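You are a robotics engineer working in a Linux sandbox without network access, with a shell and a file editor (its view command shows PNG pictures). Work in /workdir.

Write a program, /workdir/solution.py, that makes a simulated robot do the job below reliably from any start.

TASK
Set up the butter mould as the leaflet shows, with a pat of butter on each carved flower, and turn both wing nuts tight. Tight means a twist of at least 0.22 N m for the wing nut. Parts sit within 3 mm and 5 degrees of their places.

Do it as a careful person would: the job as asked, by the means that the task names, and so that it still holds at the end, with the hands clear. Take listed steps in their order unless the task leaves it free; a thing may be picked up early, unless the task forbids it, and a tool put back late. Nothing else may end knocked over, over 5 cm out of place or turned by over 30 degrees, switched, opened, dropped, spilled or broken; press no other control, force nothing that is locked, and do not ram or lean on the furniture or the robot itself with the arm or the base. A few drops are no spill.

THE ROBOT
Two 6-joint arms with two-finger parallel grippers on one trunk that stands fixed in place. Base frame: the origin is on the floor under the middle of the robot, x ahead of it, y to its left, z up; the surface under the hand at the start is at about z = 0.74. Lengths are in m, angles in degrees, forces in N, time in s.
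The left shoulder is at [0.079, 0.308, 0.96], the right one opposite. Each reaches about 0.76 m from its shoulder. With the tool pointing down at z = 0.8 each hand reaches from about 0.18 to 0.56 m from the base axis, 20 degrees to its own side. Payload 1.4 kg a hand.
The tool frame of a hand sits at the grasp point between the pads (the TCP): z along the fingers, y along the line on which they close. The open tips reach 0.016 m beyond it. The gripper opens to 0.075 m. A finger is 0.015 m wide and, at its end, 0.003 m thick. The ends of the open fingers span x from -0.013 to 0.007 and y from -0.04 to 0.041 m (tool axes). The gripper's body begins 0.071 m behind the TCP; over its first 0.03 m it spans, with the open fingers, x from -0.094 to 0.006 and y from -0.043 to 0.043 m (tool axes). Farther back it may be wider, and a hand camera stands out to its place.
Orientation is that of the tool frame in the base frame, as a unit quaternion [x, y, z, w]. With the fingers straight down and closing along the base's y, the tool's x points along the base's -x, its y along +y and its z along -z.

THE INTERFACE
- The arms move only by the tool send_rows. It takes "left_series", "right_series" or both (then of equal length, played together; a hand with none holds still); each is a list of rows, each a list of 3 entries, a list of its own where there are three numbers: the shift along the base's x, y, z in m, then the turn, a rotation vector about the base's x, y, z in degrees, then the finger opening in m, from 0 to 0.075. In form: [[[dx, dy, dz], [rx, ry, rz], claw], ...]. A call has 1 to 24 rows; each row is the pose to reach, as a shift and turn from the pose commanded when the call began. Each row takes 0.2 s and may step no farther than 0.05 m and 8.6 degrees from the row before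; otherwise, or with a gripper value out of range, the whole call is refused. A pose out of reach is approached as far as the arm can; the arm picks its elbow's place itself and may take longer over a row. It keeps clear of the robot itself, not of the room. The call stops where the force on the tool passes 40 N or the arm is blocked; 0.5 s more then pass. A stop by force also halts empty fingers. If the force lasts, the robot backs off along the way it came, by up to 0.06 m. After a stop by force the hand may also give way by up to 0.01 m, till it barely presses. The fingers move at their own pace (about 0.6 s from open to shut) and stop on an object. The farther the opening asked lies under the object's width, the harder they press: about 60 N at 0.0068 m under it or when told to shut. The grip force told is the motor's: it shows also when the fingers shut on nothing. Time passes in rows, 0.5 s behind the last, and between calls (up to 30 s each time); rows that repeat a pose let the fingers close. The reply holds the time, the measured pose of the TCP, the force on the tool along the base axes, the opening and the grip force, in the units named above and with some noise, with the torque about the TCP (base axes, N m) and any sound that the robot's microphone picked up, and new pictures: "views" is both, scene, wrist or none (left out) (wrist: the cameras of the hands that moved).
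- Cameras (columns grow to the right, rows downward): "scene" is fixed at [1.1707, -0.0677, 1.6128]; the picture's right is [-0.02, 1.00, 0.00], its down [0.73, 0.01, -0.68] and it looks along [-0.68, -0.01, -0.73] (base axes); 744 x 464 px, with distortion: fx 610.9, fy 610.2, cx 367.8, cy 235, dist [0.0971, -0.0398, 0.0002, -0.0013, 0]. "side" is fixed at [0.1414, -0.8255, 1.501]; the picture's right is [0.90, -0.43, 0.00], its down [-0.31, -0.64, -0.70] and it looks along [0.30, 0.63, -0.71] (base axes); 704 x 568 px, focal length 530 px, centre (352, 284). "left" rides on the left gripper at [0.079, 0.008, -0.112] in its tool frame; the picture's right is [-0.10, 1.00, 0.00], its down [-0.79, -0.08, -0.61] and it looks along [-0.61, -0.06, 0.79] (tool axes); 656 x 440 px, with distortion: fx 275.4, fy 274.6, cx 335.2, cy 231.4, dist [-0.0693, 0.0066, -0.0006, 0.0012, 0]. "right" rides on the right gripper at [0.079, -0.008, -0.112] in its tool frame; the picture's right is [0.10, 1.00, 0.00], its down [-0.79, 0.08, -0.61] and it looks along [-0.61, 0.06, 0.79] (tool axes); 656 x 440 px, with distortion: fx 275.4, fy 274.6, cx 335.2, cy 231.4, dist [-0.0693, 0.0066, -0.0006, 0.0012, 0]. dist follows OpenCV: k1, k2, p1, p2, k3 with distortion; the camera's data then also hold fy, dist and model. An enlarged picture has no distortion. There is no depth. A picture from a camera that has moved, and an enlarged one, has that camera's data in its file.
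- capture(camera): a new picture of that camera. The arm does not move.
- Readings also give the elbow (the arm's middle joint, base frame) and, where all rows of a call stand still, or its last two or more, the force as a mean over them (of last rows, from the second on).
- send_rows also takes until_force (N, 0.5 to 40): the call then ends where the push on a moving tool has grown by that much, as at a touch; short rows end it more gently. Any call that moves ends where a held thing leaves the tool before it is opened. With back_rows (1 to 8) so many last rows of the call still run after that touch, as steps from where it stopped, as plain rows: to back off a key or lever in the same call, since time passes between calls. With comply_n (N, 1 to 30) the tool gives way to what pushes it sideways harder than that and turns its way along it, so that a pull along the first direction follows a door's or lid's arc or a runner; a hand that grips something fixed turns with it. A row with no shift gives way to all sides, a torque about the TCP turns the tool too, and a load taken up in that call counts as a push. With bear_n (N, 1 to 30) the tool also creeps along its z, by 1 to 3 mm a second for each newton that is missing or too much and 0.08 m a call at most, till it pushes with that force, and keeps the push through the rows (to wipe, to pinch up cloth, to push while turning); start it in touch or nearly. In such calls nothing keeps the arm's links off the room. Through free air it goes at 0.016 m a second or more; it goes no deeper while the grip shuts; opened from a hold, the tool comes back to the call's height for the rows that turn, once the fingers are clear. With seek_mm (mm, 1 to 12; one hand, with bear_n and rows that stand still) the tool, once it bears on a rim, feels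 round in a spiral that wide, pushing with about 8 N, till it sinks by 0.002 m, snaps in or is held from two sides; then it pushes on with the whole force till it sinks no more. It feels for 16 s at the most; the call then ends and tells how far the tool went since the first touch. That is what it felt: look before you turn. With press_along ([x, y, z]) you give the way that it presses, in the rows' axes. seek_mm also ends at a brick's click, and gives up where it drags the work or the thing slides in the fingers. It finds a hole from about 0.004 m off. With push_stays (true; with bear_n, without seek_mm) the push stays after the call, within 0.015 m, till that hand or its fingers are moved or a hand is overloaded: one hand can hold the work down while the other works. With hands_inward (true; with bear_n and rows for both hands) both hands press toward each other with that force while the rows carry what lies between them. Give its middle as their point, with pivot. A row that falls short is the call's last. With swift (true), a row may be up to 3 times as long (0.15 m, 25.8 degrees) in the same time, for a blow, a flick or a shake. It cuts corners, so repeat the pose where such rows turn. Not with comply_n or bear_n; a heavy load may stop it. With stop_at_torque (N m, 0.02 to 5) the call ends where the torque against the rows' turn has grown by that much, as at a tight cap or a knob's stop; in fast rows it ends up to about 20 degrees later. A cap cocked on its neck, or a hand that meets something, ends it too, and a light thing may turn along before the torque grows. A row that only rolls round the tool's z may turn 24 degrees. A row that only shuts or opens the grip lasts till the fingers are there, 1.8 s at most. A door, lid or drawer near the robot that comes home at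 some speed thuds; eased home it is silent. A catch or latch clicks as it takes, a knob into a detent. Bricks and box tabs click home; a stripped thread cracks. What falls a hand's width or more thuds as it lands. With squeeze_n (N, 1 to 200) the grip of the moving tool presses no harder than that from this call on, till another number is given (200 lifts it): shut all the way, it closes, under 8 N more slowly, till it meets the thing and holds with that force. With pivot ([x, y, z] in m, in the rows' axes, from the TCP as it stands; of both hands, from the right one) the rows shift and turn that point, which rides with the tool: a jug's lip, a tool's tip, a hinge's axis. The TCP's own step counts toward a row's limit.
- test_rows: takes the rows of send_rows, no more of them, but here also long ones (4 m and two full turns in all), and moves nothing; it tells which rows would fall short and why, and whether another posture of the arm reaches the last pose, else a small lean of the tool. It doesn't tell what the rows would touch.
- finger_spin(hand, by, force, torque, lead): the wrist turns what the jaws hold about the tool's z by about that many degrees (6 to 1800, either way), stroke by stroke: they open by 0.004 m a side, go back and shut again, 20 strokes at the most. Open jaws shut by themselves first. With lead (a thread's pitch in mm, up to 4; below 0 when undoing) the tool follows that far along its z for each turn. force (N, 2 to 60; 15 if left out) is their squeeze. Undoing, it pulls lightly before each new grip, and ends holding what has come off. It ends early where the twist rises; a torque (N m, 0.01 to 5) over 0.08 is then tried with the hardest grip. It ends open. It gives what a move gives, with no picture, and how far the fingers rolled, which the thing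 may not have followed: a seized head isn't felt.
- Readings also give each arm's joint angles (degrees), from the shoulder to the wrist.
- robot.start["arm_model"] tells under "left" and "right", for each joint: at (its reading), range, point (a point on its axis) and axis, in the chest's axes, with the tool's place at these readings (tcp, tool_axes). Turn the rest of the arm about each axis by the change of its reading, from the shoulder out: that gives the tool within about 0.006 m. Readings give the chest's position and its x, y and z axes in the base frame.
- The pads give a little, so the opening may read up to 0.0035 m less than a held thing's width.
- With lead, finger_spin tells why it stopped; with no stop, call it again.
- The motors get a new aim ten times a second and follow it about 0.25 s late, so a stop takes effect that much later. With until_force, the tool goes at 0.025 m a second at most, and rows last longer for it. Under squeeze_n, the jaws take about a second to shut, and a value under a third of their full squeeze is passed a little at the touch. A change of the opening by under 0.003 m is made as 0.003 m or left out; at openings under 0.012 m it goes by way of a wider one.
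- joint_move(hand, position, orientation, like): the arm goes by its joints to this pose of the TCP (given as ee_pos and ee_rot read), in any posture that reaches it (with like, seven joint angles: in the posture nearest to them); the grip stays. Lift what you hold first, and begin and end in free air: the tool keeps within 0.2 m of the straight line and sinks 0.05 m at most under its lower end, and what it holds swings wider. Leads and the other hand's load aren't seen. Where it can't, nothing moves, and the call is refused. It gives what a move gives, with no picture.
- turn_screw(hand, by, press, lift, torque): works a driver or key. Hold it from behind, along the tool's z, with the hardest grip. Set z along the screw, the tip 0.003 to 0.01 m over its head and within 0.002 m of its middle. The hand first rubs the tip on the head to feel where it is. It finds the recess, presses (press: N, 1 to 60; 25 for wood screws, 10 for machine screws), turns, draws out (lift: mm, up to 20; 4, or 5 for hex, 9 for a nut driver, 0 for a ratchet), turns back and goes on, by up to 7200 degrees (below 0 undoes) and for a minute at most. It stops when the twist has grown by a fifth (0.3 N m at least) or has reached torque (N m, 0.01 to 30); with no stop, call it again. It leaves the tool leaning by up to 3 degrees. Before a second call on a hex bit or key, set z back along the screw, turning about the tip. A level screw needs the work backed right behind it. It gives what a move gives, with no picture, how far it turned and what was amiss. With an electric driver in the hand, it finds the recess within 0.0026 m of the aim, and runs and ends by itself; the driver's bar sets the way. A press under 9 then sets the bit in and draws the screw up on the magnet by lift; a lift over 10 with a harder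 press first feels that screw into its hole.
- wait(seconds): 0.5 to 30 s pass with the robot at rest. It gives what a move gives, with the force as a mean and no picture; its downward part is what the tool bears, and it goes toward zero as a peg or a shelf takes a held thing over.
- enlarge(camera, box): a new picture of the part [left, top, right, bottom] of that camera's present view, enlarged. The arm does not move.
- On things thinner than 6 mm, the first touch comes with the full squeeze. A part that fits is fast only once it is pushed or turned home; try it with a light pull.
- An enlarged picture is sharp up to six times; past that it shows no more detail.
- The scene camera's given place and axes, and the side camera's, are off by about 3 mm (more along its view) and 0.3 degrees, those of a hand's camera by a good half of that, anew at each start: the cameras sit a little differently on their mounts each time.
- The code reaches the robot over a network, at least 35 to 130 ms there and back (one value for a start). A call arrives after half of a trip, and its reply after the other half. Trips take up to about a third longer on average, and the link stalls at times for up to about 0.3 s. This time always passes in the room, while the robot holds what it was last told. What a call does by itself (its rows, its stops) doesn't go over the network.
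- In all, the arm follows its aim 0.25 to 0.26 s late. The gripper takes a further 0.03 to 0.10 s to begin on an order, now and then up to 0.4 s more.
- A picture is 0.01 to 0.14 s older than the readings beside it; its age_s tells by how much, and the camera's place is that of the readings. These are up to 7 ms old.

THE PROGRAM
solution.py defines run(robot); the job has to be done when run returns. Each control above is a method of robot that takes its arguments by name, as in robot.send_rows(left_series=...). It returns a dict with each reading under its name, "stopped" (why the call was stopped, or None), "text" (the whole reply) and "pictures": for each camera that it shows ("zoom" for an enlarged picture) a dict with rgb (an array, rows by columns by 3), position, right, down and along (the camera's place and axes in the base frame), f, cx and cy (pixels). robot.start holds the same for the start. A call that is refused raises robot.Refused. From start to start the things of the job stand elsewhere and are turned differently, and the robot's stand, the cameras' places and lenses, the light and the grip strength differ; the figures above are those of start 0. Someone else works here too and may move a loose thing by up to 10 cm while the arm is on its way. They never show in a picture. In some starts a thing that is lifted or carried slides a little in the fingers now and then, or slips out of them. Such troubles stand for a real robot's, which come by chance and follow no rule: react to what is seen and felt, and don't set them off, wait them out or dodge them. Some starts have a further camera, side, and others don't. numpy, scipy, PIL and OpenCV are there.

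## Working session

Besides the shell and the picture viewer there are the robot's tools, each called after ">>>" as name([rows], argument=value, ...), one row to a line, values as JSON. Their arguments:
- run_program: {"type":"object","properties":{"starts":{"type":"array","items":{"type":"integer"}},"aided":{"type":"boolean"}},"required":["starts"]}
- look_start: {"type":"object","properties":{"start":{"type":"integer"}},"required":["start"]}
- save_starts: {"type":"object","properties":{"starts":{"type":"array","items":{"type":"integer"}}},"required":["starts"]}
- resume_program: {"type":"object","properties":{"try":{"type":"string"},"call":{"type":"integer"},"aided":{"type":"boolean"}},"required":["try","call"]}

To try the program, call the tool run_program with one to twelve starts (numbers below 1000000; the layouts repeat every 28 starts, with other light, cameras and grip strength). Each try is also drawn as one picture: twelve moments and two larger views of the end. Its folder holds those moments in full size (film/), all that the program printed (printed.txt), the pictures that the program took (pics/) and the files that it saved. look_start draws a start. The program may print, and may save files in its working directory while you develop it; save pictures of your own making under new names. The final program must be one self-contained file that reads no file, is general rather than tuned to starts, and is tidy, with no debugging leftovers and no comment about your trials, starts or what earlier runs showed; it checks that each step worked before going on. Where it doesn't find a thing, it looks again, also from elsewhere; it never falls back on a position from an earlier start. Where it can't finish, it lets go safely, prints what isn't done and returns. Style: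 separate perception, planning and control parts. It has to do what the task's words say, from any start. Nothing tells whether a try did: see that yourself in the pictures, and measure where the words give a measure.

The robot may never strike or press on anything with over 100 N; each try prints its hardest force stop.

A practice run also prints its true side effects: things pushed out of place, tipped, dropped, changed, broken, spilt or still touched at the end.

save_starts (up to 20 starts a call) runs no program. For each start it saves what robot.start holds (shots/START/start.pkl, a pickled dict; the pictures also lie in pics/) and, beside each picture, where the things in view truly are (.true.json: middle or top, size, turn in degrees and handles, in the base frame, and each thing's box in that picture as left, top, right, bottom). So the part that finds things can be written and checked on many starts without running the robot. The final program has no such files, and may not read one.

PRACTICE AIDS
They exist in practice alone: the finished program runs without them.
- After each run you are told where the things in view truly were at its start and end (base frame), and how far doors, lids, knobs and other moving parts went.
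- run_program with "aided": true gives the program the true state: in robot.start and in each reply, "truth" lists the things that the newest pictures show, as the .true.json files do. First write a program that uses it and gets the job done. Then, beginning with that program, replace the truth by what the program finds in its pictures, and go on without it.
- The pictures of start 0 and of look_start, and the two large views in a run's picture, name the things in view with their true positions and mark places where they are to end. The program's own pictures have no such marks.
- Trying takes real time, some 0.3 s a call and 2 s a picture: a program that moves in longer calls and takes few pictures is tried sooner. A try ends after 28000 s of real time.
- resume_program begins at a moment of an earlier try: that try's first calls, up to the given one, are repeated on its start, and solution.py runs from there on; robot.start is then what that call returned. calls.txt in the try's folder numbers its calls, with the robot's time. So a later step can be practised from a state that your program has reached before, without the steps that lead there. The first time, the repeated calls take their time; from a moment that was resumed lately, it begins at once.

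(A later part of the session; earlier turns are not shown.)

```bash
cd /workdir; cat src/geom.py src/kin.py src/shapes.py
```

```text
import math

import cv2
import numpy as np
from scipy.spatial.transform import Rotation

# ---------------------------------------------------------------- geometry

UP = np.array([0.0, 0.0, 1.0])
MM = 0.001
DEG = math.pi / 180


def unit(v):
    v = np.asarray(v, float)
    return v / (np.linalg.norm(v, axis=-1, keepdims=True) + 1e-12)


def norm(v):
    return float(np.linalg.norm(v))


def exp_rot(v):
    return cv2.Rodrigues(np.asarray(v, float).reshape(3, 1))[0]


def log_rot(rot):
    return Rotation.from_matrix(rot).as_rotvec()


def rot_x(a):
    return exp_rot([a, 0, 0])


def rot_y(a):
    return exp_rot([0, a, 0])


def rot_z(a):
    return exp_rot([0, 0, a])


def pose(rot=None, pos=(0, 0, 0)):
    m = np.eye(4)
    if rot is not None:
        m[:3, :3] = rot
    m[:3, 3] = pos
    return m


def shift(x, y, z):
    return pose(None, (x, y, z))


def inv(m):
    return pose(m[:3, :3].T, -m[:3, :3].T @ m[:3, 3])


def apply(m, pts):
    return np.asarray(pts, float) @ m[:3, :3].T + m[:3, 3]


def moved(m, by=(0, 0, 0), turn=None):
    """The pose m shifted, and turned about its own origin, in the outer frame's axes."""
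    return pose(m[:3, :3] if turn is None else exp_rot(turn) @ m[:3, :3], m[:3, 3] + by)


def pose_gap(a, b):
    """Shift and turn that take pose a to pose b."""
    return b[:3, 3] - a[:3, 3], log_rot(b[:3, :3] @ a[:3, :3].T)


def yaw_of(m):
    return math.atan2(m[1, 0], m[0, 0])


def wrap(a, period=2 * math.pi):
    return (a + period / 2) % period - period / 2


def dots(path, spacing):
    path = np.array(path, float)
    return np.vstack([np.linspace(a, b, int(norm(b - a) / spacing) + 2)[:-1] for a, b in zip(path, path[1:])] + [path[-1]])


def tool_rot(heading, lean):
    """Fingers closing level, leaning from straight down toward `heading` (away from the camera)."""
    return rot_z(heading) @ rot_y(math.pi - lean)
from geom import *


class Kinematics:
    """Closed-form model of one arm. Joints: swing, shoulder, elbow, pitch, side, roll (radians)."""

    def __init__(self, model, chest):
        keep = [0, 1, 3, 4, 5, 6]
        point = np.array(model["point"])[keep] + chest
        axis = unit(np.array(model["axis"])[keep])
        at = np.array(model["at"])[keep] * DEG
        tool = pose(Rotation.from_matrix(np.array(model["tool_axes"]).T).as_matrix(), model["tcp"] + chest)
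        along = tool[:3, 2]
        wrist = point[5] + along * ((point[4] - point[5]) @ along)
        self.foot = np.array([point[0][0], point[0][1], point[1][2]])
        self.offset = norm((point[1] - point[0])[:2])
        self.upper = norm(point[2] - point[1])
        self.fore = norm(point[3] - point[2])
        self.neck = norm(wrist - point[3])
        self.wrist = apply(inv(tool), wrist) * [1, 0, 1]
        q = self.solve(tool)[0]
        natural = self.frames(q)[1]
        self.sign = np.sign((natural * axis).sum(1))
        self.zero = q - self.sign * at
        ends = np.array(model["range"])[keep] * DEG * self.sign[:, None] + self.zero[:, None]
        self.low, self.high = ends.min(1), ends.max(1)

    def solve(self, tool):
        """Joint angles for tool poses (..., 4, 4), and how far short of full stretch the arm is."""
        x, z = tool[..., :3, 0], tool[..., :3, 2]
        w = tool[..., :3, :3] @ self.wrist + tool[..., :3, 3] - self.foot
        swing = np.arctan2(w[..., 1], w[..., 0])
        c, s = np.cos(swing), np.sin(swing)
        z_out, z_side = c * z[..., 0] + s * z[..., 1], c * z[..., 1] - s * z[..., 0]
        x_out, x_side = c * x[..., 0] + s * x[..., 1], c * x[..., 1] - s * x[..., 0]
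        aim = np.arctan2(z_out, z[..., 2]) % (2 * np.pi)
        side = np.arcsin(np.clip(z_side, -1, 1))
        ca, sa = np.cos(aim), np.sin(aim)
        roll = np.arctan2(x_side * np.cos(side) - (x_out * sa + x[..., 2] * ca) * np.sin(side),
                          x_out * ca - x[..., 2] * sa)
        out = np.hypot(w[..., 0], w[..., 1]) - self.offset - self.neck * sa
        high = w[..., 2] - self.neck * ca
        span = np.hypot(out, high)
        elbow = np.arccos(np.clip((span ** 2 - self.upper ** 2 - self.fore ** 2) / (2 * self.upper * self.fore), -1, 1))
        shoulder = np.arctan2(out, high) - np.arctan2(self.fore * np.sin(elbow), self.upper + self.fore * np.cos(elbow))
        q = np.stack([swing, shoulder, elbow, aim - shoulder - elbow, side, roll], -1)
        return q, self.upper + self.fore - span

    def frames(self, q):
        """Points on the joints' axes, the axes, and the tool's pose."""
        rot = rot_z(q[0])
        points, axes = [self.foot], [UP]
        p = self.foot + rot[:, 0] * self.offset
        for angle, length in zip(q[1:4], (self.upper, self.fore, self.neck)):
            points.append(p)
            axes.append(rot[:, 1])
            rot = rot @ rot_y(angle)
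            p = p + rot[:, 2] * length
        axes.append(-rot[:, 0])
        rot = rot @ rot_x(-q[4])
        axes.append(rot[:, 2])
        rot = rot @ rot_z(q[5])
        return np.array(points + [p, p]), np.array(axes), pose(rot, p - rot @ self.wrist)

    def jacobian(self, q):
        points, axes, tool = self.frames(q)
        return np.vstack([np.cross(axes, tool[:3, 3] - points).T, axes.T])

    def from_reading(self, angles):
        return np.array(angles)[[0, 1, 3, 4, 5, 6]] * DEG * self.sign + self.zero
from geom import *
from scipy.spatial import ConvexHull


class Shape:
    """A part as the cameras see it: edges, upright cylinders, and convex solids that hide things. Built in mm."""

    def __init__(self, name, size):
        self.name, self.size = name, np.array(size) * MM
        self.lines, self.rods, self.solids = [], [], []

    def line(self, a, b, face1, face2, rounding=0.0, weight=1.0):
        self.lines.append([*np.multiply(a, MM), *np.multiply(b, MM), *face1, *face2, rounding * MM, weight])

    def prism(self, outline, low, high, rot=np.eye(3), rounding=0.0, ribs=True, inward=False, ends=(1, 1), weight=1.0):
        """Edges of an anticlockwise outline drawn out along z (of the frame rot); inward makes it a hollow."""
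        pts = np.column_stack([outline, np.zeros(len(outline))])
        ahead = np.roll(pts, -1, 0)
        sides = unit(np.cross(ahead - pts, UP)) * (-1 if inward else 1)
        for i, (a, b) in enumerate(zip(pts, ahead)):
            for z, way, end in ((low, -1, ends[0]), (high, 1, ends[1])):
                if end:
                    self.line(rot @ (a + UP * z), rot @ (b + UP * z), rot @ sides[i], rot @ UP * way * np.sign(end),
                              rounding if end > 0 else 0, weight * abs(end))
            if ribs:
                bulges = np.cross(sides[i - 1], sides[i])[2] > 0 and not inward
                self.line(rot @ (a + UP * low), rot @ (a + UP * high), rot @ sides[i - 1], rot @ sides[i],
                          rounding if bulges else 0, weight)

    def solid(self, corners):
        corners = np.array(corners, float) * MM
        self.solids.append((np.unique(ConvexHull(corners).equations.round(6), axis=0), corners))

    def block(self, xs, ys, zs):
        self.solid([(x, y, z) for x in xs for y in ys for z in zs])

    def rod(self, x, radius, low, high, rounding=0.0, ends=(-1, 1), weight=1.0):
        self.prism(circle(x, radius), low, high, rounding=rounding, ribs=False, ends=ends, weight=weight)
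        self.rods.append([x * MM, radius * MM, low * MM, high * MM, weight])
        self.solid([(*p, z) for p in circle(x, radius, 8) for z in (low, high)])

    def done(self):
        self.lines, self.rods = np.array(self.lines).reshape(-1, 14), np.array(self.rods).reshape(-1, 5)
        self.corners = np.vstack([c for _, c in self.solids])
        rim = np.vstack([self.corners, *(dots(line.reshape(2, 3), 0.012) for line in self.lines[:, :6])])
        self.rim = rim[np.unique(np.rint(rim / 0.006), axis=0, return_index=True)[1]]
        return self


def circle(x, radius, count=20):
    a = (np.arange(count) + 0.5) * 2 * math.pi / count
    radius = radius * 2 / (1 + math.cos(math.pi / count))
    return np.column_stack([x + radius * np.cos(a), radius * np.sin(a)])


def rectangle(half_x, half_y, y=0.0):
    return [(-half_x, y - half_y), (half_x, y - half_y), (half_x, y + half_y), (-half_x, y + half_y)]


STANDING = rot_x(math.pi / 2)
D = dict(bx=137, by=62, bz=24, gx=98.5, gy=29, gw=5.4, gd=6, px=39, pd=20, pr=3, ph=5, sx=118, sr=8, sh=73, tr=4, th=96,
         lx=98, lz=56, ls=78, lw=5.45, ld=28, lf=0.0, lr=1.15, lt=5, cx=50, cz=50, cs=29, cw=5.5, cd=23, cf=0.0,
         qx=33, qy=23, qz=12, qb=3.3, ux=32, uy=22, uz=28, ur=2, kx=33, ky=23, kz=10.5, kr=10.2, kh=32, kb=1.4,
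         ax=135, ay=14, az=14, ah=5.5, ar=1.3, nr=9, nh=12, nt=1.8, nb=4,
         w0x=8, w0z=2.4, w1x=16.9, w1z=5.3, w2x=23, w2z=16.4, w3x=19.8, w3z=23, w4x=13.4, w4z=23, w5x=7.9, w5z=12.1,
         rx=122, ry=55, rz=8, rl=20, rh=20, ri=6, ro=12)


def make_base(d=D):
    s = Shape("base", (274, 124, 120))
    s.prism(rectangle(d['bx'], d['by']), 2, d['bz'])
    s.block((-d['bx'], d['bx']), (-d['by'], d['by']), (2, d['bz'] - d['gd']))
    top = (d['bz'] - d['gd'], d['bz'])
    s.block((-d['bx'], d['bx']), (d['gw'] - d['gy'], d['gy'] - d['gw']), top)
    for way in (-1, 1):
        s.block((-d['bx'], d['bx']), (way * (d['gy'] + d['gw']), way * d['by']), top)
        s.block((way * d['gx'], way * d['bx']), (-d['by'], d['by']), top)
        s.prism(rectangle(d['gx'], d['gw'], way * d['gy']), *top, ribs=False, inward=True, ends=(0, 1))
        s.rod(way * d['sx'], d['sr'], d['bz'], d['bz'] + d['sh'])
        s.rod(way * d['sx'], d['tr'], d['bz'] + d['sh'], d['bz'] + d['th'], rounding=1, ends=(0, 1))
        for peg in (-d['pd'], d['pd']):
            s.rod(way * d['px'] + peg, d['pr'], d['bz'], d['bz'] + d['ph'], rounding=1.5)
    return s.done()


def make_board(name, half, height, slots, width, depth, flare, from_top, d):
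    s = Shape(name, (2 * half, 10, height))
    edge, floor = (height, height - depth) if from_top else (0, depth)
    notched = [p for x in slots for p in ((x - width - flare, edge), (x - width, floor), (x + width, floor),
                                          (x + width + flare, edge))]
    outline = [(-half, edge), *notched, (half, edge), (half, height - edge), (-half, height - edge)]
    t = d['lt']
    s.prism(outline[::-1] if from_top else outline, -t, t, STANDING, rounding=d['lr'])
    s.block((-half, half), (-t, t), (floor, height - edge))
    walls = [-half, *(x + w for x in slots for w in (-width - flare / 2, width + flare / 2)), half]
    for span in zip(walls[::2], walls[1::2]):
        s.block(span, (-t, t), (floor, edge))
    return s.done()


def make_long(d=D):
    return make_board("long side", d['lx'], d['lz'], (-d['ls'], 0, d['ls']), d['lw'], d['ld'], d['lf'], True, d)


def make_cross(d=D):
    return make_board("cross board", d['cx'], d['cz'], (-d['cs'], d['cs']), d['cw'], d['cd'], d['cf'], False, d)


def make_box(name, x, y, z, rounding):
    s = Shape(name, (2 * x, 2 * y, z))
    s.prism(rectangle(x, y), 0, z, rounding=rounding)
    s.block((-x, x), (-y, y), (0, z))
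    return s


def make_plate(d=D):
    return make_box("carved plate", d['qx'], d['qy'], d['qz'], 0).done()


def make_butter(d=D):
    return make_box("butter pat", d['ux'], d['uy'], d['uz'], d['ur']).done()


def make_block(d=D):
    s = make_box("pressing block", d['kx'], d['ky'], d['kz'], d['kb'])
    s.rod(0, d['kr'], d['kz'], d['kh'], rounding=d['kb'])
    return s.done()


def make_bar(d=D):
    s = make_box("press bar", d['ax'], d['ay'], d['az'], d['ar'])
    for way in (-1, 1):
        s.prism(circle(way * d['sx'], d['ah']), 0, d['az'], ribs=False, inward=True)
    return s.done()


def make_nut(d=D):
    s = Shape("wing nut", (46, 18, 23))
    s.rod(0, d['nr'], 0, d['nh'], ends=(1, 1))
    s.prism(circle(0, d['nb']), 0, d['nh'], ribs=False, inward=True)
    wing = np.array([(d[f'w{i}x'], d[f'w{i}z']) for i in range(6)])
    for outline in (wing, (wing * [-1, 1])[::-1]):
        s.prism(outline, -d['nt'], d['nt'], STANDING, rounding=0.4)
        s.solid([(x, y, z) for x, z in outline for y in (-d['nt'], d['nt'])])
    return s.done()


def make_rack(d=D):
    s = make_box("board stand", d['rx'], d['ry'], d['rz'], 1)
    for x in range(-100, 101, 50):
        for way in (-1, 1):
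            span = sorted((x + way * d['ri'], x + way * d['ro']))
            s.prism([(span[0], -d['rl']), (span[1], -d['rl']), (span[1], d['rl']), (span[0], d['rl'])], d['rz'], d['rh'],
                    rounding=1, ends=(0, 1), weight=0.3)
            s.block(span, (-d['rl'], d['rl']), (d['rz'], d['rh']))
    return s.done()


def make_slate(d=D):
    return make_box("slate", 90, 50, 8, 0.5).done()


def make_leaflet():
    s = Shape("leaflet", (420, 193, 265))
    slope, front = math.radians(30), -94
    tilt = rot_x(-slope)
    s.prism([(-210, 0), (210, 0), (210, 304), (-210, 304)], -1.5, 1.5, tilt @ STANDING)
    s.lines = [[*np.add(row[:3], [0, front * MM, 0]), *np.add(row[3:6], [0, front * MM, 0]), *row[6:]] for row in s.lines]
    for low in range(0, 304, 38):
        s.solid([tilt @ (x, y, z) + (0, front, 0) for x in (-210, 210) for y in (-1.5, 1.5) for z in (low, low + 38)])
    s.prism(rectangle(210, 96), 0, 2, ribs=False, ends=(0, 1))
    s.block((-210, 210), (-96, 96), (0, 2))
    return s.done()


FINGER_BACK = np.array([(2.5, 16), (-5.7, 15), (-8.5, 12), (-12.1, 8), (-16.6, 3), (-20.8, -3), (-26.5, -12), (-34.1, -24),
                        (-56, -40), (-80, -45), (-94, -50), (-94, -70)])
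FINGER_FRONT = np.array([(6.0, 3.0, 12), (6.2, 3.9, 6), (6.4, 5.1, -2), (6.6, 6.2, -10), (6.8, 8.7, -18), (7.0, 12, -26),
                         (7.2, 15, -34), (7.2, 26, -52), (7.2, 26, -70)])


def make_finger(way):
    s = Shape("finger", (0, 0, 0))
    back = [(x, 0, z) for x, z in FINGER_BACK]
    front = [(x, way * y, z) for x, y, z in FINGER_FRONT]
    for a, b in zip(back[:7], back[1:]):
        s.line(a, b, (0, -way, 0), (-0.7, 0, 0.7))
    for a, b in zip(front[:6], front[1:]):
        s.line(a, b, (1, 0, 0), (0, way, 0))
    s.line((5, 0, 16), (5, way * 2, 16), (1, 0, 0), (0, 0, 1), weight=3)
    s.solid([(5, 0, 16), (5, way * 2, 16), (6.6, 0, -12), (-26, way * 6, -12), *back[1:7], *front[:4]])
    s.solid([(6.6, 0, -12), (7.2, 0, -70), (-26, way * 6, -12), (-70, way * 26, -60), (-70, 0, -60), back[6], *front[3:]])
    return s.done()


def make_palm():
    s = Shape("palm", (0, 0, 0))
    s.block((-94, 7), (-55, 55), (-105, -55))
    s.block((-76, -12), (-32, 32), (-190, -105))
    return s.done()


MAKE = {"mould base": make_base, "long side": make_long, "cross board": make_cross, "carved plate": make_plate,
        "butter pat": make_butter, "pressing block": make_block, "press bar": make_bar, "wing nut": make_nut,
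        "board stand": make_rack, "butter slate": make_slate, "leaflet": make_leaflet}
FINGERS = (make_finger(-1), make_finger(1))
PALM = make_palm()
```

```bash
cd /workdir; cat src/vision.py src/world.py
```

```text
from shapes import *


class View:
    """A picture with its camera. `pose` takes camera axes (right, down, along) to the base frame."""

    def __init__(self, picture):
        self.rgb = np.asarray(picture["rgb"])
        self.height, self.width = self.rgb.shape[:2]
        axes = np.column_stack([picture["right"], picture["down"], picture["along"]])
        self.pose = pose(Rotation.from_matrix(axes).as_matrix(), picture["position"])
        self.focal = np.array([picture["f"], picture.get("fy") or picture["f"]])
        self.centre = np.array([picture["cx"], picture["cy"]]) - 0.5
        dist = picture.get("dist")
        self.dist = np.zeros(5) if dist is None else np.array(dist, float)
        self.smooth = cv2.GaussianBlur(self.rgb.astype(np.float32), (0, 0), 0.7)

    def project(self, pts):
        """Pixels, depths and normalised image points of base-frame points."""
        p = (np.asarray(pts) - self.pose[:3, 3]) @ self.pose[:3, :3]
        depth = p[..., 2]
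        flat = np.clip(p[..., :2] / np.maximum(depth, 0.01)[..., None], -2, 2)
        x, y = flat[..., 0], flat[..., 1]
        k1, k2, p1, p2, k3 = self.dist
        r2 = x * x + y * y
        gain = 1 + np.minimum(r2, 3) * (k1 + np.minimum(r2, 3) * (k2 + np.minimum(r2, 3) * k3))
        bent = np.stack([x * gain + 2 * p1 * x * y + p2 * (r2 + 2 * x * x),
                         y * gain + 2 * p2 * x * y + p1 * (r2 + 2 * y * y)], -1)
        return bent * self.focal + self.centre, depth, flat

    def rays(self, pixels):
        matrix = np.array([[self.focal[0], 0, self.centre[0]], [0, self.focal[1], self.centre[1]], [0, 0, 1]])
        flat = cv2.undistortPoints(np.asarray(pixels, float).reshape(-1, 1, 2), matrix, self.dist)[:, 0]
        return np.column_stack([flat, np.ones(len(flat))]) @ self.pose[:3, :3].T

    def on_level(self, pixels, z):
        rays, eye = self.rays(pixels), self.pose[:3, 3]
        return eye + rays * ((z - eye[2]) / np.minimum(rays[:, 2], -1e-3))[:, None]

    def inside(self, pixels, margin=0):
        return ((pixels >= margin) & (pixels <= np.array([self.width, self.height]) - 1 - margin)).all(-1)

    def colours(self, pixels, image=None):
        grid = np.asarray(pixels, np.float32)
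        flat = grid.reshape(-1, 2)
        count = len(flat)
        flat = np.resize(flat, (-(-max(count, 1) // 512), 512, 2)) if count else np.zeros((1, 512, 2), np.float32)
        image = self.smooth if image is None else image
        values = cv2.remap(image, flat, None, cv2.INTER_LINEAR, borderMode=cv2.BORDER_REPLICATE)
        return values.reshape(-1, *image.shape[2:])[:count].reshape(*grid.shape[:-1], *image.shape[2:])


class Body:
    def __init__(self, shape, where):
        self.shape, self.pose = shape, where


def hand_bodies(tool, opening):
    return [Body(PALM, tool)] + [Body(f, tool @ shift(0, way * opening / 2, 0)) for f, way in zip(FINGERS, (-1, 1))]


def hidden(eye, pts, bodies, grow=0.0):
    """Which of the points have one of the bodies between them and the eye."""
    out = np.zeros(len(pts), bool)
    ways = unit(pts - eye)
    for body in bodies:
        corners = apply(body.pose, body.shape.corners)
        middle = (corners.min(0) + corners.max(0)) / 2 - eye
        radius = np.linalg.norm(corners - eye - middle, axis=1).max() + grow
        near = np.flatnonzero(~out & (middle @ middle - (ways @ middle) ** 2 < radius ** 2))
        if not len(near):
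            continue
        back = inv(body.pose)
        start = apply(back, eye)
        span = apply(back, pts[near]) - start
        for planes, _ in body.shape.solids:
            gap = planes[:, :3] @ start + planes[:, 3] - grow
            rate = span @ planes[:, :3].T
            rate[np.abs(rate) < 1e-9] = 1e-9
            t = -gap / rate
            enter = np.where(rate < 0, t, 0).max(1)
            leave = np.where(rate > 0, t, 1).min(1)
            out[near[np.maximum(enter, 0) < np.minimum(leave, 1)]] = True
    return out


def edge_points(view, body, spacing):
    """Points along the edges that face the camera, in the body's frame: point, tangent, outward way, weight, rim."""
    eye = apply(inv(body.pose), view.pose[:3, 3])
    lines = body.shape.lines
    for x, radius, low, high, weight in body.shape.rods:
        to_eye = eye[:2] - [x, 0]
        if norm(to_eye) > radius * 1.2:
            for way in (-1, 1):
                a = math.atan2(to_eye[1], to_eye[0]) + way * math.acos(radius / norm(to_eye))
                px, py = x + radius * math.cos(a), radius * math.sin(a)
                faces = [f(a + b) for b in (-0.3, 0.3) for f in (math.cos, math.sin, lambda _: 0)]
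                lines = np.vstack([lines, [px, py, low, px, py, high, *faces, 0, weight]])
    a, b = lines[:, 0:3], lines[:, 3:6]
    far = np.maximum(np.linalg.norm((a + b) / 2 - eye, axis=1), 0.05)
    seen = np.linalg.norm(np.cross(b - a, unit((a + b) / 2 - eye)), axis=1) * view.focal[0] / far / spacing
    total = np.cumsum(seen + 1e-9)
    marks = np.arange(0.5, total[-1])
    which = np.searchsorted(total, marks)
    part = (total[which] - marks) / (seen[which] + 1e-9)
    lines = lines[which]
    pts = lines[:, 0:3] + (lines[:, 3:6] - lines[:, 0:3]) * part[:, None]
    tangent, face1, face2 = unit(lines[:, 3:6] - lines[:, 0:3]), lines[:, 6:9], lines[:, 9:12]
    sight = unit(eye - pts)
    facing = np.sort(np.column_stack([(face1 * sight).sum(1), (face2 * sight).sum(1)]), axis=1)
    rim = facing[:, 0] < 0
    outward = unit(face1 + face2)
    across = unit(np.cross(tangent, sight))
    across *= np.sign((across * outward).sum(1) + 1e-9)[:, None]
    inset = (face1 + face2) / (1 + (face1 * face2).sum(1))[:, None]
    pts = pts + lines[:, 12:13] * (np.where(rim[:, None], across, outward) - inset)
    keep = (facing[:, 1] > 0.03) & (rim | (facing[:, 0] > 0.12))
    lift = inset * (lines[:, 12:13] + 0.3 * MM)
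    return dict(local=pts[keep], tangent=tangent[keep], across=across[keep], lift=lift[keep], weight=lines[keep, 13],
                rim=rim[keep], line=which[keep], part=part[keep])


def visible_edges(view, body, scene, hands=(), spacing=5.0):
    """The body's edge points that this view shows, with their pixels and the pixel normals."""
    e = edge_points(view, body, spacing)
    pts = apply(body.pose, e["local"])
    pixel, depth, _ = view.project(pts)
    keep = view.inside(pixel, 3) & (depth > 0.03)
    eye = view.pose[:3, 3]
    lifted = apply(body.pose, e["local"] + e["lift"])
    keep[keep] = ~hidden(eye, lifted[keep], [body] + [b for b in scene if b is not body])
    keep[keep] = ~hidden(eye, lifted[keep], hands, 1.5 * MM)
    e = {k: v[keep] for k, v in e.items()}
    pts, pixel = pts[keep], pixel[keep]
    along = unit(view.project(pts + e["tangent"] @ body.pose[:3, :3].T * 0.2 * MM)[0] - pixel)
    normal = along[:, ::-1] * [1, -1]
    outward = view.project(pts + e["across"] @ body.pose[:3, :3].T * 0.2 * MM)[0] - pixel
    e.update(pixel=pixel, normal=normal * np.sign((normal * outward).sum(1) + 1e-12)[:, None])
    return e


CHANNELS = np.array([[0.33, 0.34, 0.33], [1.0, 0.0, -1.0], [0.5, -1.0, 0.5]], np.float32).T


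def find_edges(view, e, reach):
    """Colour steps across each edge point: their offsets along the normal (px) and their strengths."""
    steps = np.arange(-reach - 2, reach + 3, dtype=float)
    normal = e["normal"]
    grid = e["pixel"][:, None] + normal[:, None] * steps[:, None]
    side = normal[:, None, ::-1] * [1.3, -1.3]
    profile = (view.colours(grid) + view.colours(grid + side) + view.colours(grid - side)) @ CHANNELS / 3
    change = profile[:, 2:] - profile[:, :-2]
    size = np.linalg.norm(change, axis=2)
    before, here, after = size[:, :-2], size[:, 1:-1], size[:, 2:]
    peak = (here > before) & (here >= after)
    offset = steps[2:-2] + 0.5 * (before - after) / np.minimum(before - 2 * here + after, -1e-6) * peak
    strength = here / (profile[:, 2:-2, 0] + 30)
    strength = np.clip((strength - 0.025) / (strength + 0.12), 0, 1) * peak
    return offset, strength


def pull_rows(view, pts, normal, pivot):
    """How each point's pixel moves along its normal for a shift and a turn about the pivot."""
    _, depth, flat = view.project(pts)
    g = normal * view.focal / depth[:, None]
    g = np.column_stack([g, -(g * flat).sum(1)]) @ view.pose[:3, :3].T
    return np.hstack([g, np.cross(pts - pivot, g)])


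def match(offset, strength, shifted, blur):
    """Soft choice among the steps near where the model now lies: residual (px) and trust."""
    gap = offset - shifted[:, None]
    w = strength * np.exp(-0.5 * (gap / blur) ** 2)
    total = w.sum(1)
    return (w * gap).sum(1) / (total + 1e-9), total / (total + 0.08)


class Mover:
    """A view or a body whose pose is being adjusted, by a shift and a turn about a pivot."""

    def __init__(self, thing, pivot):
        self.thing, self.first, self.pivot = thing, thing.pose.copy(), np.array(pivot)
        self.state = np.zeros(6)
        self.sign = -1 if isinstance(thing, View) else 1

    def set(self, state):
        self.state = state
        self.thing.pose = pose(exp_rot(state[3:]), self.pivot + state[:3]) @ shift(*-self.pivot) @ self.first


def spread(shifts_mm, turns_deg, rot=np.eye(3)):
    """A 6 x 6 covariance from standard deviations along the axes of rot."""
    axes = np.kron(np.eye(2), rot)
    sigma = np.concatenate([np.broadcast_to(shifts_mm, 3) * MM, np.broadcast_to(turns_deg, 3) * DEG])
    return axes @ np.diag(sigma ** 2) @ axes.T


def edge_maps(view, radius):
    """For each of 8 directions, how near each pixel is to an edge of that direction (at half size)."""
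    if not hasattr(view, "maps"):
        image = view.smooth @ CHANNELS
        gx, gy = (cv2.Sobel(image, cv2.CV_32F, a, 1 - a, ksize=3) / 4 for a in (1, 0))
        xx, yy, xy = (gx * gx).sum(2), (gy * gy).sum(2), (gx * gy).sum(2)
        strength = np.sqrt(xx + yy) / (image[..., 0] + 30)
        strength = np.clip((strength - 0.04) / (strength + 0.15), 0, 1)
        angle = np.arctan2(2 * xy, xx - yy)
        pool = np.ones((2, 2), np.uint8)
        view.maps = {0: [cv2.dilate(strength * np.clip(2 * np.cos(angle - k * np.float32(np.pi / 4)) - 1, 0, 1),
                                    pool, anchor=(0, 0))[::2, ::2] for k in range(8)]}
    if radius not in view.maps:
        disc = cv2.getStructuringElement(cv2.MORPH_ELLIPSE, (2 * (radius // 3) + 1,) * 2)
        planes = [cv2.GaussianBlur(cv2.dilate(m, disc), (0, 0), radius / 4) for m in view.maps[0]]
        view.maps[radius] = np.stack([m - 0.6 * cv2.blur(m, (4 * radius + 9,) * 2) for m in planes])
    return view.maps[radius]


def search(views, bodies, mover, cov, scene=(), hands=(), tries=1500):
    """Coarse pose by sampling the prior and narrowing down on the samples that lay edges on edges."""
    sets = []
    for view in views:
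        found = [(b, visible_edges(view, b, scene, hands, 5.0)) for b in bodies]
        pts = np.vstack([apply(b.pose, e["local"]) for b, e in found])
        pick = np.linspace(0, len(pts) - 1, min(len(pts), 260)).astype(int)
        pixel, normal, weight = (np.concatenate([e[k] for _, e in found])[pick] for k in ("pixel", "normal", "weight"))
        rows = [pull_rows(view, pts[pick], np.tile(a, (len(pick), 1)), mover.pivot) * mover.sign for a in np.eye(2)]
        bins = np.round(np.arctan2(normal[:, 1], normal[:, 0]) * 8 / np.pi).astype(int) % 8
        sets.append((view, pixel, rows, bins, weight))
    count = sum(s[4].sum() for s in sets)
    if count < 6:
        return
    rng = np.random.default_rng(0)
    root = np.linalg.cholesky(cov + np.eye(6) * 1e-12)
    reach = max(np.sqrt(np.median(((r @ root) ** 2).sum(1))) for s in sets for r in s[2] if len(r))
    draws, width = rng.normal(size=(tries, 6)) * 1.2, 0.45
    draws[0] = 0
    while True:
        radius = next((r for r in (2, 4, 8) if r >= reach * width * 0.9), 14)
        steps, score = draws @ root.T, -0.004 * (draws ** 2).sum(1)
        for view, pixel, rows, bins, weight in sets:
            maps = edge_maps(view, radius)
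            u, v = (np.clip((pixel[:, k] + steps @ rows[k].T + 0.5) / 2, 0, maps.shape[2 - k] - 1).astype(int)
                    for k in (0, 1))
            score += maps[bins, v, u] @ weight / count
        best = draws[np.argsort(-score)[:30]]
        if reach * width < 1.0:
            break
        draws = np.vstack([best, np.repeat(best, 20, 0) + rng.normal(size=(600, 6)) * width])
        width *= 0.62
    mover.set(mover.state + root @ best[0])


def fit(views, bodies, movers, cov, scene=(), hands=(), blurs=(3.0, 1.6, 1.0), spacing=5.0):
    """Adjusts the movers till the bodies' edges lie on the pictures' edges. Returns the covariance that is left."""
    slot = {id(m.thing): (m, np.arange(6 * i, 6 * i + 6)) for i, m in enumerate(movers)}
    info = prior = np.linalg.inv(cov + np.eye(len(cov)) * 1e-12)
    for blur in blurs:
        sets = []
        for view in views:
            for body in bodies:
                e = visible_edges(view, body, scene, hands, spacing)
                if len(e["pixel"]):
                    sets.append((view, body, e, *find_edges(view, e, int(3 * blur) + 1)))
        for _ in range(4):
            info, pull = prior.copy(), -prior @ np.concatenate([m.state for m in movers])
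            for view, body, e, offset, strength in sets:
                pts = apply(body.pose, e["local"])
                shifted = ((view.project(pts)[0] - e["pixel"]) * e["normal"]).sum(1)
                residual, trust = match(offset, strength, shifted, blur)
                used = [slot[key] for key in (id(view), id(body)) if key in slot]
                rows = np.hstack([m.sign * pull_rows(view, pts, e["normal"], m.pivot + m.state[:3]) for m, _ in used])
                at = np.concatenate([columns for _, columns in used])
                w = trust * e["weight"] / (blur * 1.2) ** 2
                info[np.ix_(at, at)] += rows.T @ (rows * w[:, None])
                pull[at] += rows.T @ (w * residual)
            step = np.linalg.solve(info, pull)
            for m, columns in slot.values():
                m.set(m.state + step[columns])
    return np.linalg.inv(info)


def support(view, body, scene=(), hands=()):
    """The share of the body's visible outline that lies on an edge in the picture, and how many points that is of."""
    e = visible_edges(view, body, scene, hands, 3.0)
    weight = e["weight"] * np.where(e["rim"], 1, 0.3)
    if weight.sum() < 1:
        return 0.0, 0.0
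    offset, strength = find_edges(view, e, 3)
    hit = np.minimum((strength * np.exp(-0.5 * (offset / 1.0) ** 2)).max(1) / 0.3, 1)
    return float(hit @ weight / weight.sum()), float(weight.sum())
from scipy.linalg import block_diag
from vision import *
from kin import *

TABLE = 0.74


def nudged(m, twist):
    """The pose m shifted and turned in its own axes."""
    return m @ pose(exp_rot(twist[3:]), twist[:3])


def carried(rot, lever):
    """Takes a shift and turn given in the axes rot to base axes, about a point that lies `lever` further on."""
    return np.block([[rot, np.cross(rot.T, lever).T], [np.zeros((3, 3)), rot]])


def locate_by_fingers(view, opening):
    """The pose of a hand's camera in the tool frame, from the outline of the fingers, and its covariance."""
    fingers = hand_bodies(np.eye(4), opening)[1:]
    mover = Mover(view, view.pose[:3, 3])
    prior = spread(1.6, 0.15)
    search([view], fingers, mover, prior, tries=600)
    left = fit([view], fingers, [mover], prior, blurs=(2.0, 1.2, 0.8), spacing=2.0)
    axes = np.kron(np.eye(2), view.pose[:3, :3])
    return view.pose, axes.T @ left @ axes + spread(0.2, 0.02)


class FixedCamera:
    """The scene or side camera, with the correction to its given pose."""

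    def __init__(self, name, picture):
        self.name, self.pose = name, View(picture).pose
        self.prior = spread((3, 3, 6), 0.35)

    def correct(self, step):
        self.pose = nudged(self.pose, step)


class Hand:
    """Where a hand truly is: its readings, and what the pictures have shown to be wrong with them."""

    OFFSET, SAG, TOOL, SLACK, MOUNT = slice(0, 6), slice(6, 10), slice(10, 16), slice(16, 22), slice(22, 28)
    PLAY = np.array([0.2, 0.12, 0.15, 0.25, 0.35, 0.35]) * DEG

    def __init__(self, name, start):
        self.name = name
        model = start["arm_model"][name]
        self.kin = Kinematics(model, np.array(start["chest position"]))
        self.error = np.zeros(28)
        self.load = None
        self.take_reading(start)
        view = View(start["pictures"][name])
        view.pose = inv(self.kin.frames(self.kin.from_reading(model["at"]))[2]) @ view.pose
        self.given_mount, mount_cov = locate_by_fingers(view, self.width)
        self.prior = block_diag(np.diag((np.array([1, 2.5, 2.5, 3, 3, 3, 0.1, 0.15, 0.5, 1]) * DEG) ** 2),
                                spread(1.5, 0.3), self.slack_cov(), mount_cov)

    def take_reading(self, reply):
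        self.reading = pose(Rotation.from_quat(reply[self.name + "_ee_rot"]).as_matrix(), reply[self.name + "_ee_pos"])
        self.joints = self.kin.from_reading(reply[self.name + "_joint angles"])
        self.width = reply[self.name + "_width"]
        self.force = np.array(reply[self.name + "_force"])
        self.torque = np.array(reply[self.name + "_ft_torque"])

    def weight_torques(self, q):
        points, axes, tool = self.kin.frames(q)
        masses = [(1.3, (points[1] + points[2]) / 2), (1.0, (points[2] + points[3]) / 2), (0.85, points[4]),
                  (0.65, apply(tool, [-0.04, 0, -0.1]))]
        moments = [sum(m * (c - points[j]) for m, c in masses[j - 1:]) for j in range(1, 5)]
        return (np.cross(moments, -9.81 * UP) * axes[1:5]).sum(1)

    def joint_error(self, q):
        return self.error[self.OFFSET] + np.pad(self.error[self.SAG] * self.weight_torques(q), 1)

    def true_tool(self, q):
        return nudged(self.kin.frames(q + self.joint_error(q))[2], self.error[self.TOOL] + self.error[self.SLACK])

    def joints_for(self, tool):
        """The joint readings at which the tool truly has this pose."""
        true = self.kin.solve(tool @ inv(nudged(np.eye(4), self.error[self.TOOL] + self.error[self.SLACK])))[0]
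        return true - self.joint_error(true - self.joint_error(true - self.error[self.OFFSET]))

    @property
    def tool(self):
        return self.true_tool(self.joints) @ inv(self.kin.frames(self.joints)[2]) @ self.reading

    @property
    def mount(self):
        return nudged(self.given_mount, self.error[self.MOUNT])

    @property
    def pose(self):
        """The pose of the hand's camera."""
        return self.tool @ self.mount

    def slack_cov(self):
        rows = np.kron(np.eye(2), self.reading[:3, :3].T) @ self.kin.jacobian(self.joints) * self.PLAY
        return rows @ rows.T + spread(0.6, 0.1)

    def tool_rows(self, point):
        """How the tool shifts at this point and turns, for each term of the error."""
        tool, rows = self.tool, np.zeros((6, 28))
        lever = point - tool[:3, 3]
        jacobian = carried(np.eye(3), lever) @ self.kin.jacobian(self.joints + self.joint_error(self.joints))
        rows[:, self.OFFSET] = jacobian
        rows[:, self.SAG] = jacobian[:, 1:5] * self.weight_torques(self.joints)
        rows[:, self.TOOL] = rows[:, self.SLACK] = carried(tool[:3, :3], lever)
        return rows

    def correct(self, step):
        self.error = self.error + step

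    def bodies(self):
        return hand_bodies(self.tool, self.width)


class Thing(Body):
    """A part on the table, in the mould (`base` is set) or in a hand (`holder` is set, `grip` is its pose there)."""

    def __init__(self, shape, where):
        super().__init__(shape, where)
        self.kind = shape.name
        self.holder = self.grip = self.base = None
        self.seen = (0.0, 0.0)

    @property
    def centre(self):
        return apply(self.pose, UP * self.shape.size[2] / 2)

    def correct(self, step):
        if self.holder:
            self.grip = moved(self.grip, step[:3], step[3:])
        else:
            self.pose = moved(self.pose, step[:3], step[3:])


class World:
    """A Kalman filter over the cameras' and the arms' errors and the poses of the things."""

    def __init__(self, start):
        self.hands = {name: Hand(name, start) for name in ("left", "right")}
        self.cameras = {name: FixedCamera(name, p) for name, p in start["pictures"].items() if name not in self.hands}
        self.things, self.slots, self.cov = [], {}, np.zeros((0, 0))
        for item in (*self.hands.values(), *self.cameras.values()):
            self.reset(item, item.prior)

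    def reset(self, item, cov):
        """Forgets what the filter knew of the item and gives it this covariance."""
        if item not in self.slots:
            self.slots[item] = np.arange(len(self.cov), len(self.cov) + len(cov))
            self.cov = block_diag(self.cov, cov)
        at = self.slots[item]
        self.cov[at], self.cov[:, at] = 0, 0
        self.cov[np.ix_(at, at)] = cov

    def add(self, thing, cov):
        self.things.append(thing)
        self.reset(thing, cov)
        return thing

    def of_kind(self, kind):
        return [t for t in self.things if t.kind == kind]

    def loosen(self, thing, cov):
        """The thing may have been pushed, and with it all that is built on it."""
        rows = np.zeros((len(self.cov), 6))
        for t in self.things:
            if t is thing or t.base is thing:
                rows[self.slots[t]] = carried(np.eye(3), t.pose[:3, 3] - thing.pose[:3, 3])
        self.cov += rows @ cov @ rows.T

    def take_reading(self, reply):
        for hand in self.hands.values():
            before = hand.joints
            hand.take_reading(reply)
            travel = np.abs(hand.joints - before).max() / DEG
            keep, at = math.exp(-travel / 25), self.slots[hand][Hand.SLACK]
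            hand.error[Hand.SLACK] *= keep
            self.cov[at] *= keep
            self.cov[:, at] *= keep
            self.cov[np.ix_(at, at)] += hand.slack_cov() * (1 - keep ** 2 + min(travel, 1) * 0.4 + 0.01)
        self.follow_hands()

    def follow_hands(self):
        for t in self.things:
            if t.holder:
                t.pose = t.holder.tool @ t.grip

    def rows(self, item, pivot):
        """How the item (for a hand: its camera) shifts and turns about the pivot, for each term of the state."""
        rows = np.zeros((6, len(self.cov)))
        at, lever = self.slots[item], pivot - item.pose[:3, 3]
        if isinstance(item, Hand):
            rows[:, at] = item.tool_rows(pivot)
            rows[:, at[Hand.MOUNT]] = carried(item.pose[:3, :3], lever)
        elif isinstance(item, FixedCamera):
            rows[:, at] = carried(item.pose[:3, :3], lever)
        elif item.holder:
            rows[:, self.slots[item.holder]] = item.holder.tool_rows(pivot)
            rows[:, at] = carried(item.holder.tool[:3, :3], lever)
        else:
            rows[:, at] = carried(np.eye(3), lever)
        return rows

    def doubt(self, item, other):
        """Covariance of the item's pose relative to the other's, about the item's origin."""
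        rows = self.rows(item, item.pose[:3, 3]) - self.rows(other, item.pose[:3, 3])
        return rows @ self.cov @ rows.T

    def take(self, thing, hand, grip, cov):
        thing.holder, thing.grip, thing.base = hand, grip, None
        self.reset(thing, cov)
        self.follow_hands()

    def put(self, thing, where, cov, beside=None):
        """The thing stands free at this pose, known as well as cov says, relative to `beside` if that is given."""
        thing.holder = thing.grip = None
        thing.pose = where
        self.reset(thing, cov)
        if beside:
            rows, at = self.rows(beside, where[:3, 3]), self.slots[thing]
            shared = rows @ self.cov
            self.cov[at] += shared
            self.cov[:, at] += shared.T
            self.cov[np.ix_(at, at)] += shared @ rows.T

    def observe(self, view, camera, things=None):
        """Fits the things to a picture of this camera and updates the filter. Each thing's `seen` tells how it fits."""
        view.pose = camera.pose
        scene = self.things
        hands = {hand: hand.bodies() for hand in self.hands.values()}
        covers = sum(hands.values(), [])
        shown = []
        for t in scene if things is None else things:
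            t.seen = (0.0, 0.0)
            if len(visible_edges(view, t, scene, covers)["pixel"]) >= 10:
                shown.append(t)
        if not shown:
            return
        pivot = camera.tool[:3, 3] if isinstance(camera, Hand) else view.pose[:3, 3]
        movers = [Mover(view, pivot)] + [Mover(t, t.pose[:3, 3]) for t in shown]
        rows = np.vstack([self.rows(item, m.pivot) for item, m in zip([camera] + shown, movers)])
        prior = rows @ self.cov @ rows.T + np.kron(np.eye(len(movers)), spread(0.03, 0.01))
        self.find_roughly(view, camera, movers, prior, [Mover(b, pivot) for b in hands.get(camera, [])], covers)
        left = fit([view], shown, movers, prior, scene, covers)
        for t in shown:
            t.seen = support(view, t, scene, covers)
        good = [t for t in shown if t.seen[0] > 0.55]
        if len(good) < len(shown):
            left = fit([view], good, movers, prior, scene, covers, blurs=(1.3, 1.0))
        found = np.concatenate([m.state for m in movers])
        fitted = view.pose
        for m in movers[1:]:
            m.set(np.zeros(6))
        gain = np.linalg.solve(prior, rows @ self.cov).T
        step = gain @ found
        self.cov = self.cov - gain @ (prior - left) @ gain.T
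        self.cov = (self.cov + self.cov.T) / 2
        for item, at in self.slots.items():
            item.correct(step[at])
        if isinstance(camera, Hand):
            rest = inv(camera.tool) @ fitted @ inv(camera.mount)
            camera.error[Hand.SLACK] += np.concatenate([rest[:3, 3], log_rot(rest[:3, :3])])
        self.follow_hands()

    def find_roughly(self, view, camera, movers, prior, riders, covers):
        """Brings the camera, then each thing, within the fit's reach, where the filter is less sure than that."""
        def blur(i, cov):
            pts = apply(movers[i].thing.pose, movers[i].thing.shape.corners[::3])
            pts = pts[view.project(pts)[1] > 0.03]
            rows = np.vstack([pull_rows(view, pts, np.tile(a, (len(pts), 1)), movers[i].pivot) for a in np.eye(2)])
            return math.sqrt(np.median(((rows @ cov) * rows).sum(1))) if len(pts) else 0.0

        def settle(i):
            """Takes mover i as known: the others follow as far as they are bound to it."""
            nonlocal prior
            at = np.arange(6 * i, 6 * i + 6)
            gain = np.linalg.solve(prior[np.ix_(at, at)] + np.eye(6) * 1e-10, prior[at]).T
            step = (gain @ (movers[i].state - expected[i])).reshape(-1, 6)
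            prior = prior - gain @ prior[at]
            for j in waiting:
                expected[j] += step[j]
                movers[j].set(expected[j].copy())

        def own(i):
            return prior[6 * i:6 * i + 6, 6 * i:6 * i + 6]

        expected = np.zeros((len(movers), 6))
        waiting = sorted(range(1, len(movers)), key=lambda i: -norm(movers[i].thing.shape.size))
        given = prior - prior[:, :6] @ np.linalg.solve(prior[:6, :6], prior[:6])
        steady = [i for i in waiting if movers[i].thing.holder is not camera
                  and np.trace(given[6 * i:6 * i + 3, 6 * i:6 * i + 3]) < (6 * MM) ** 2]
        if steady:
            i = max(steady, key=lambda i: norm(movers[i].thing.shape.size) / norm(movers[i].pivot - view.pose[:3, 3]))
            cov = self.doubt(movers[i].thing, camera)
            if blur(i, cov) > 2.0:
                about = carried(np.eye(3), movers[0].pivot - movers[i].pivot)
                search([view], [movers[j].thing for j in steady], movers[0], 1.5 * about @ cov @ about.T, self.things, covers)
                for m in riders:
                    m.set(movers[0].state)
            held = [j for j in waiting if j not in steady]
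            waiting, rest = held, waiting
            settle(0)
            waiting = rest
        while waiting:
            i = waiting.pop(0)
            thing = movers[i].thing
            cov = own(i) if steady else self.doubt(thing, camera)
            if blur(i, cov) > 2.5:
                search([view], [thing], movers[i], cov, self.things, covers, tries=1000)
                settle(i)
```

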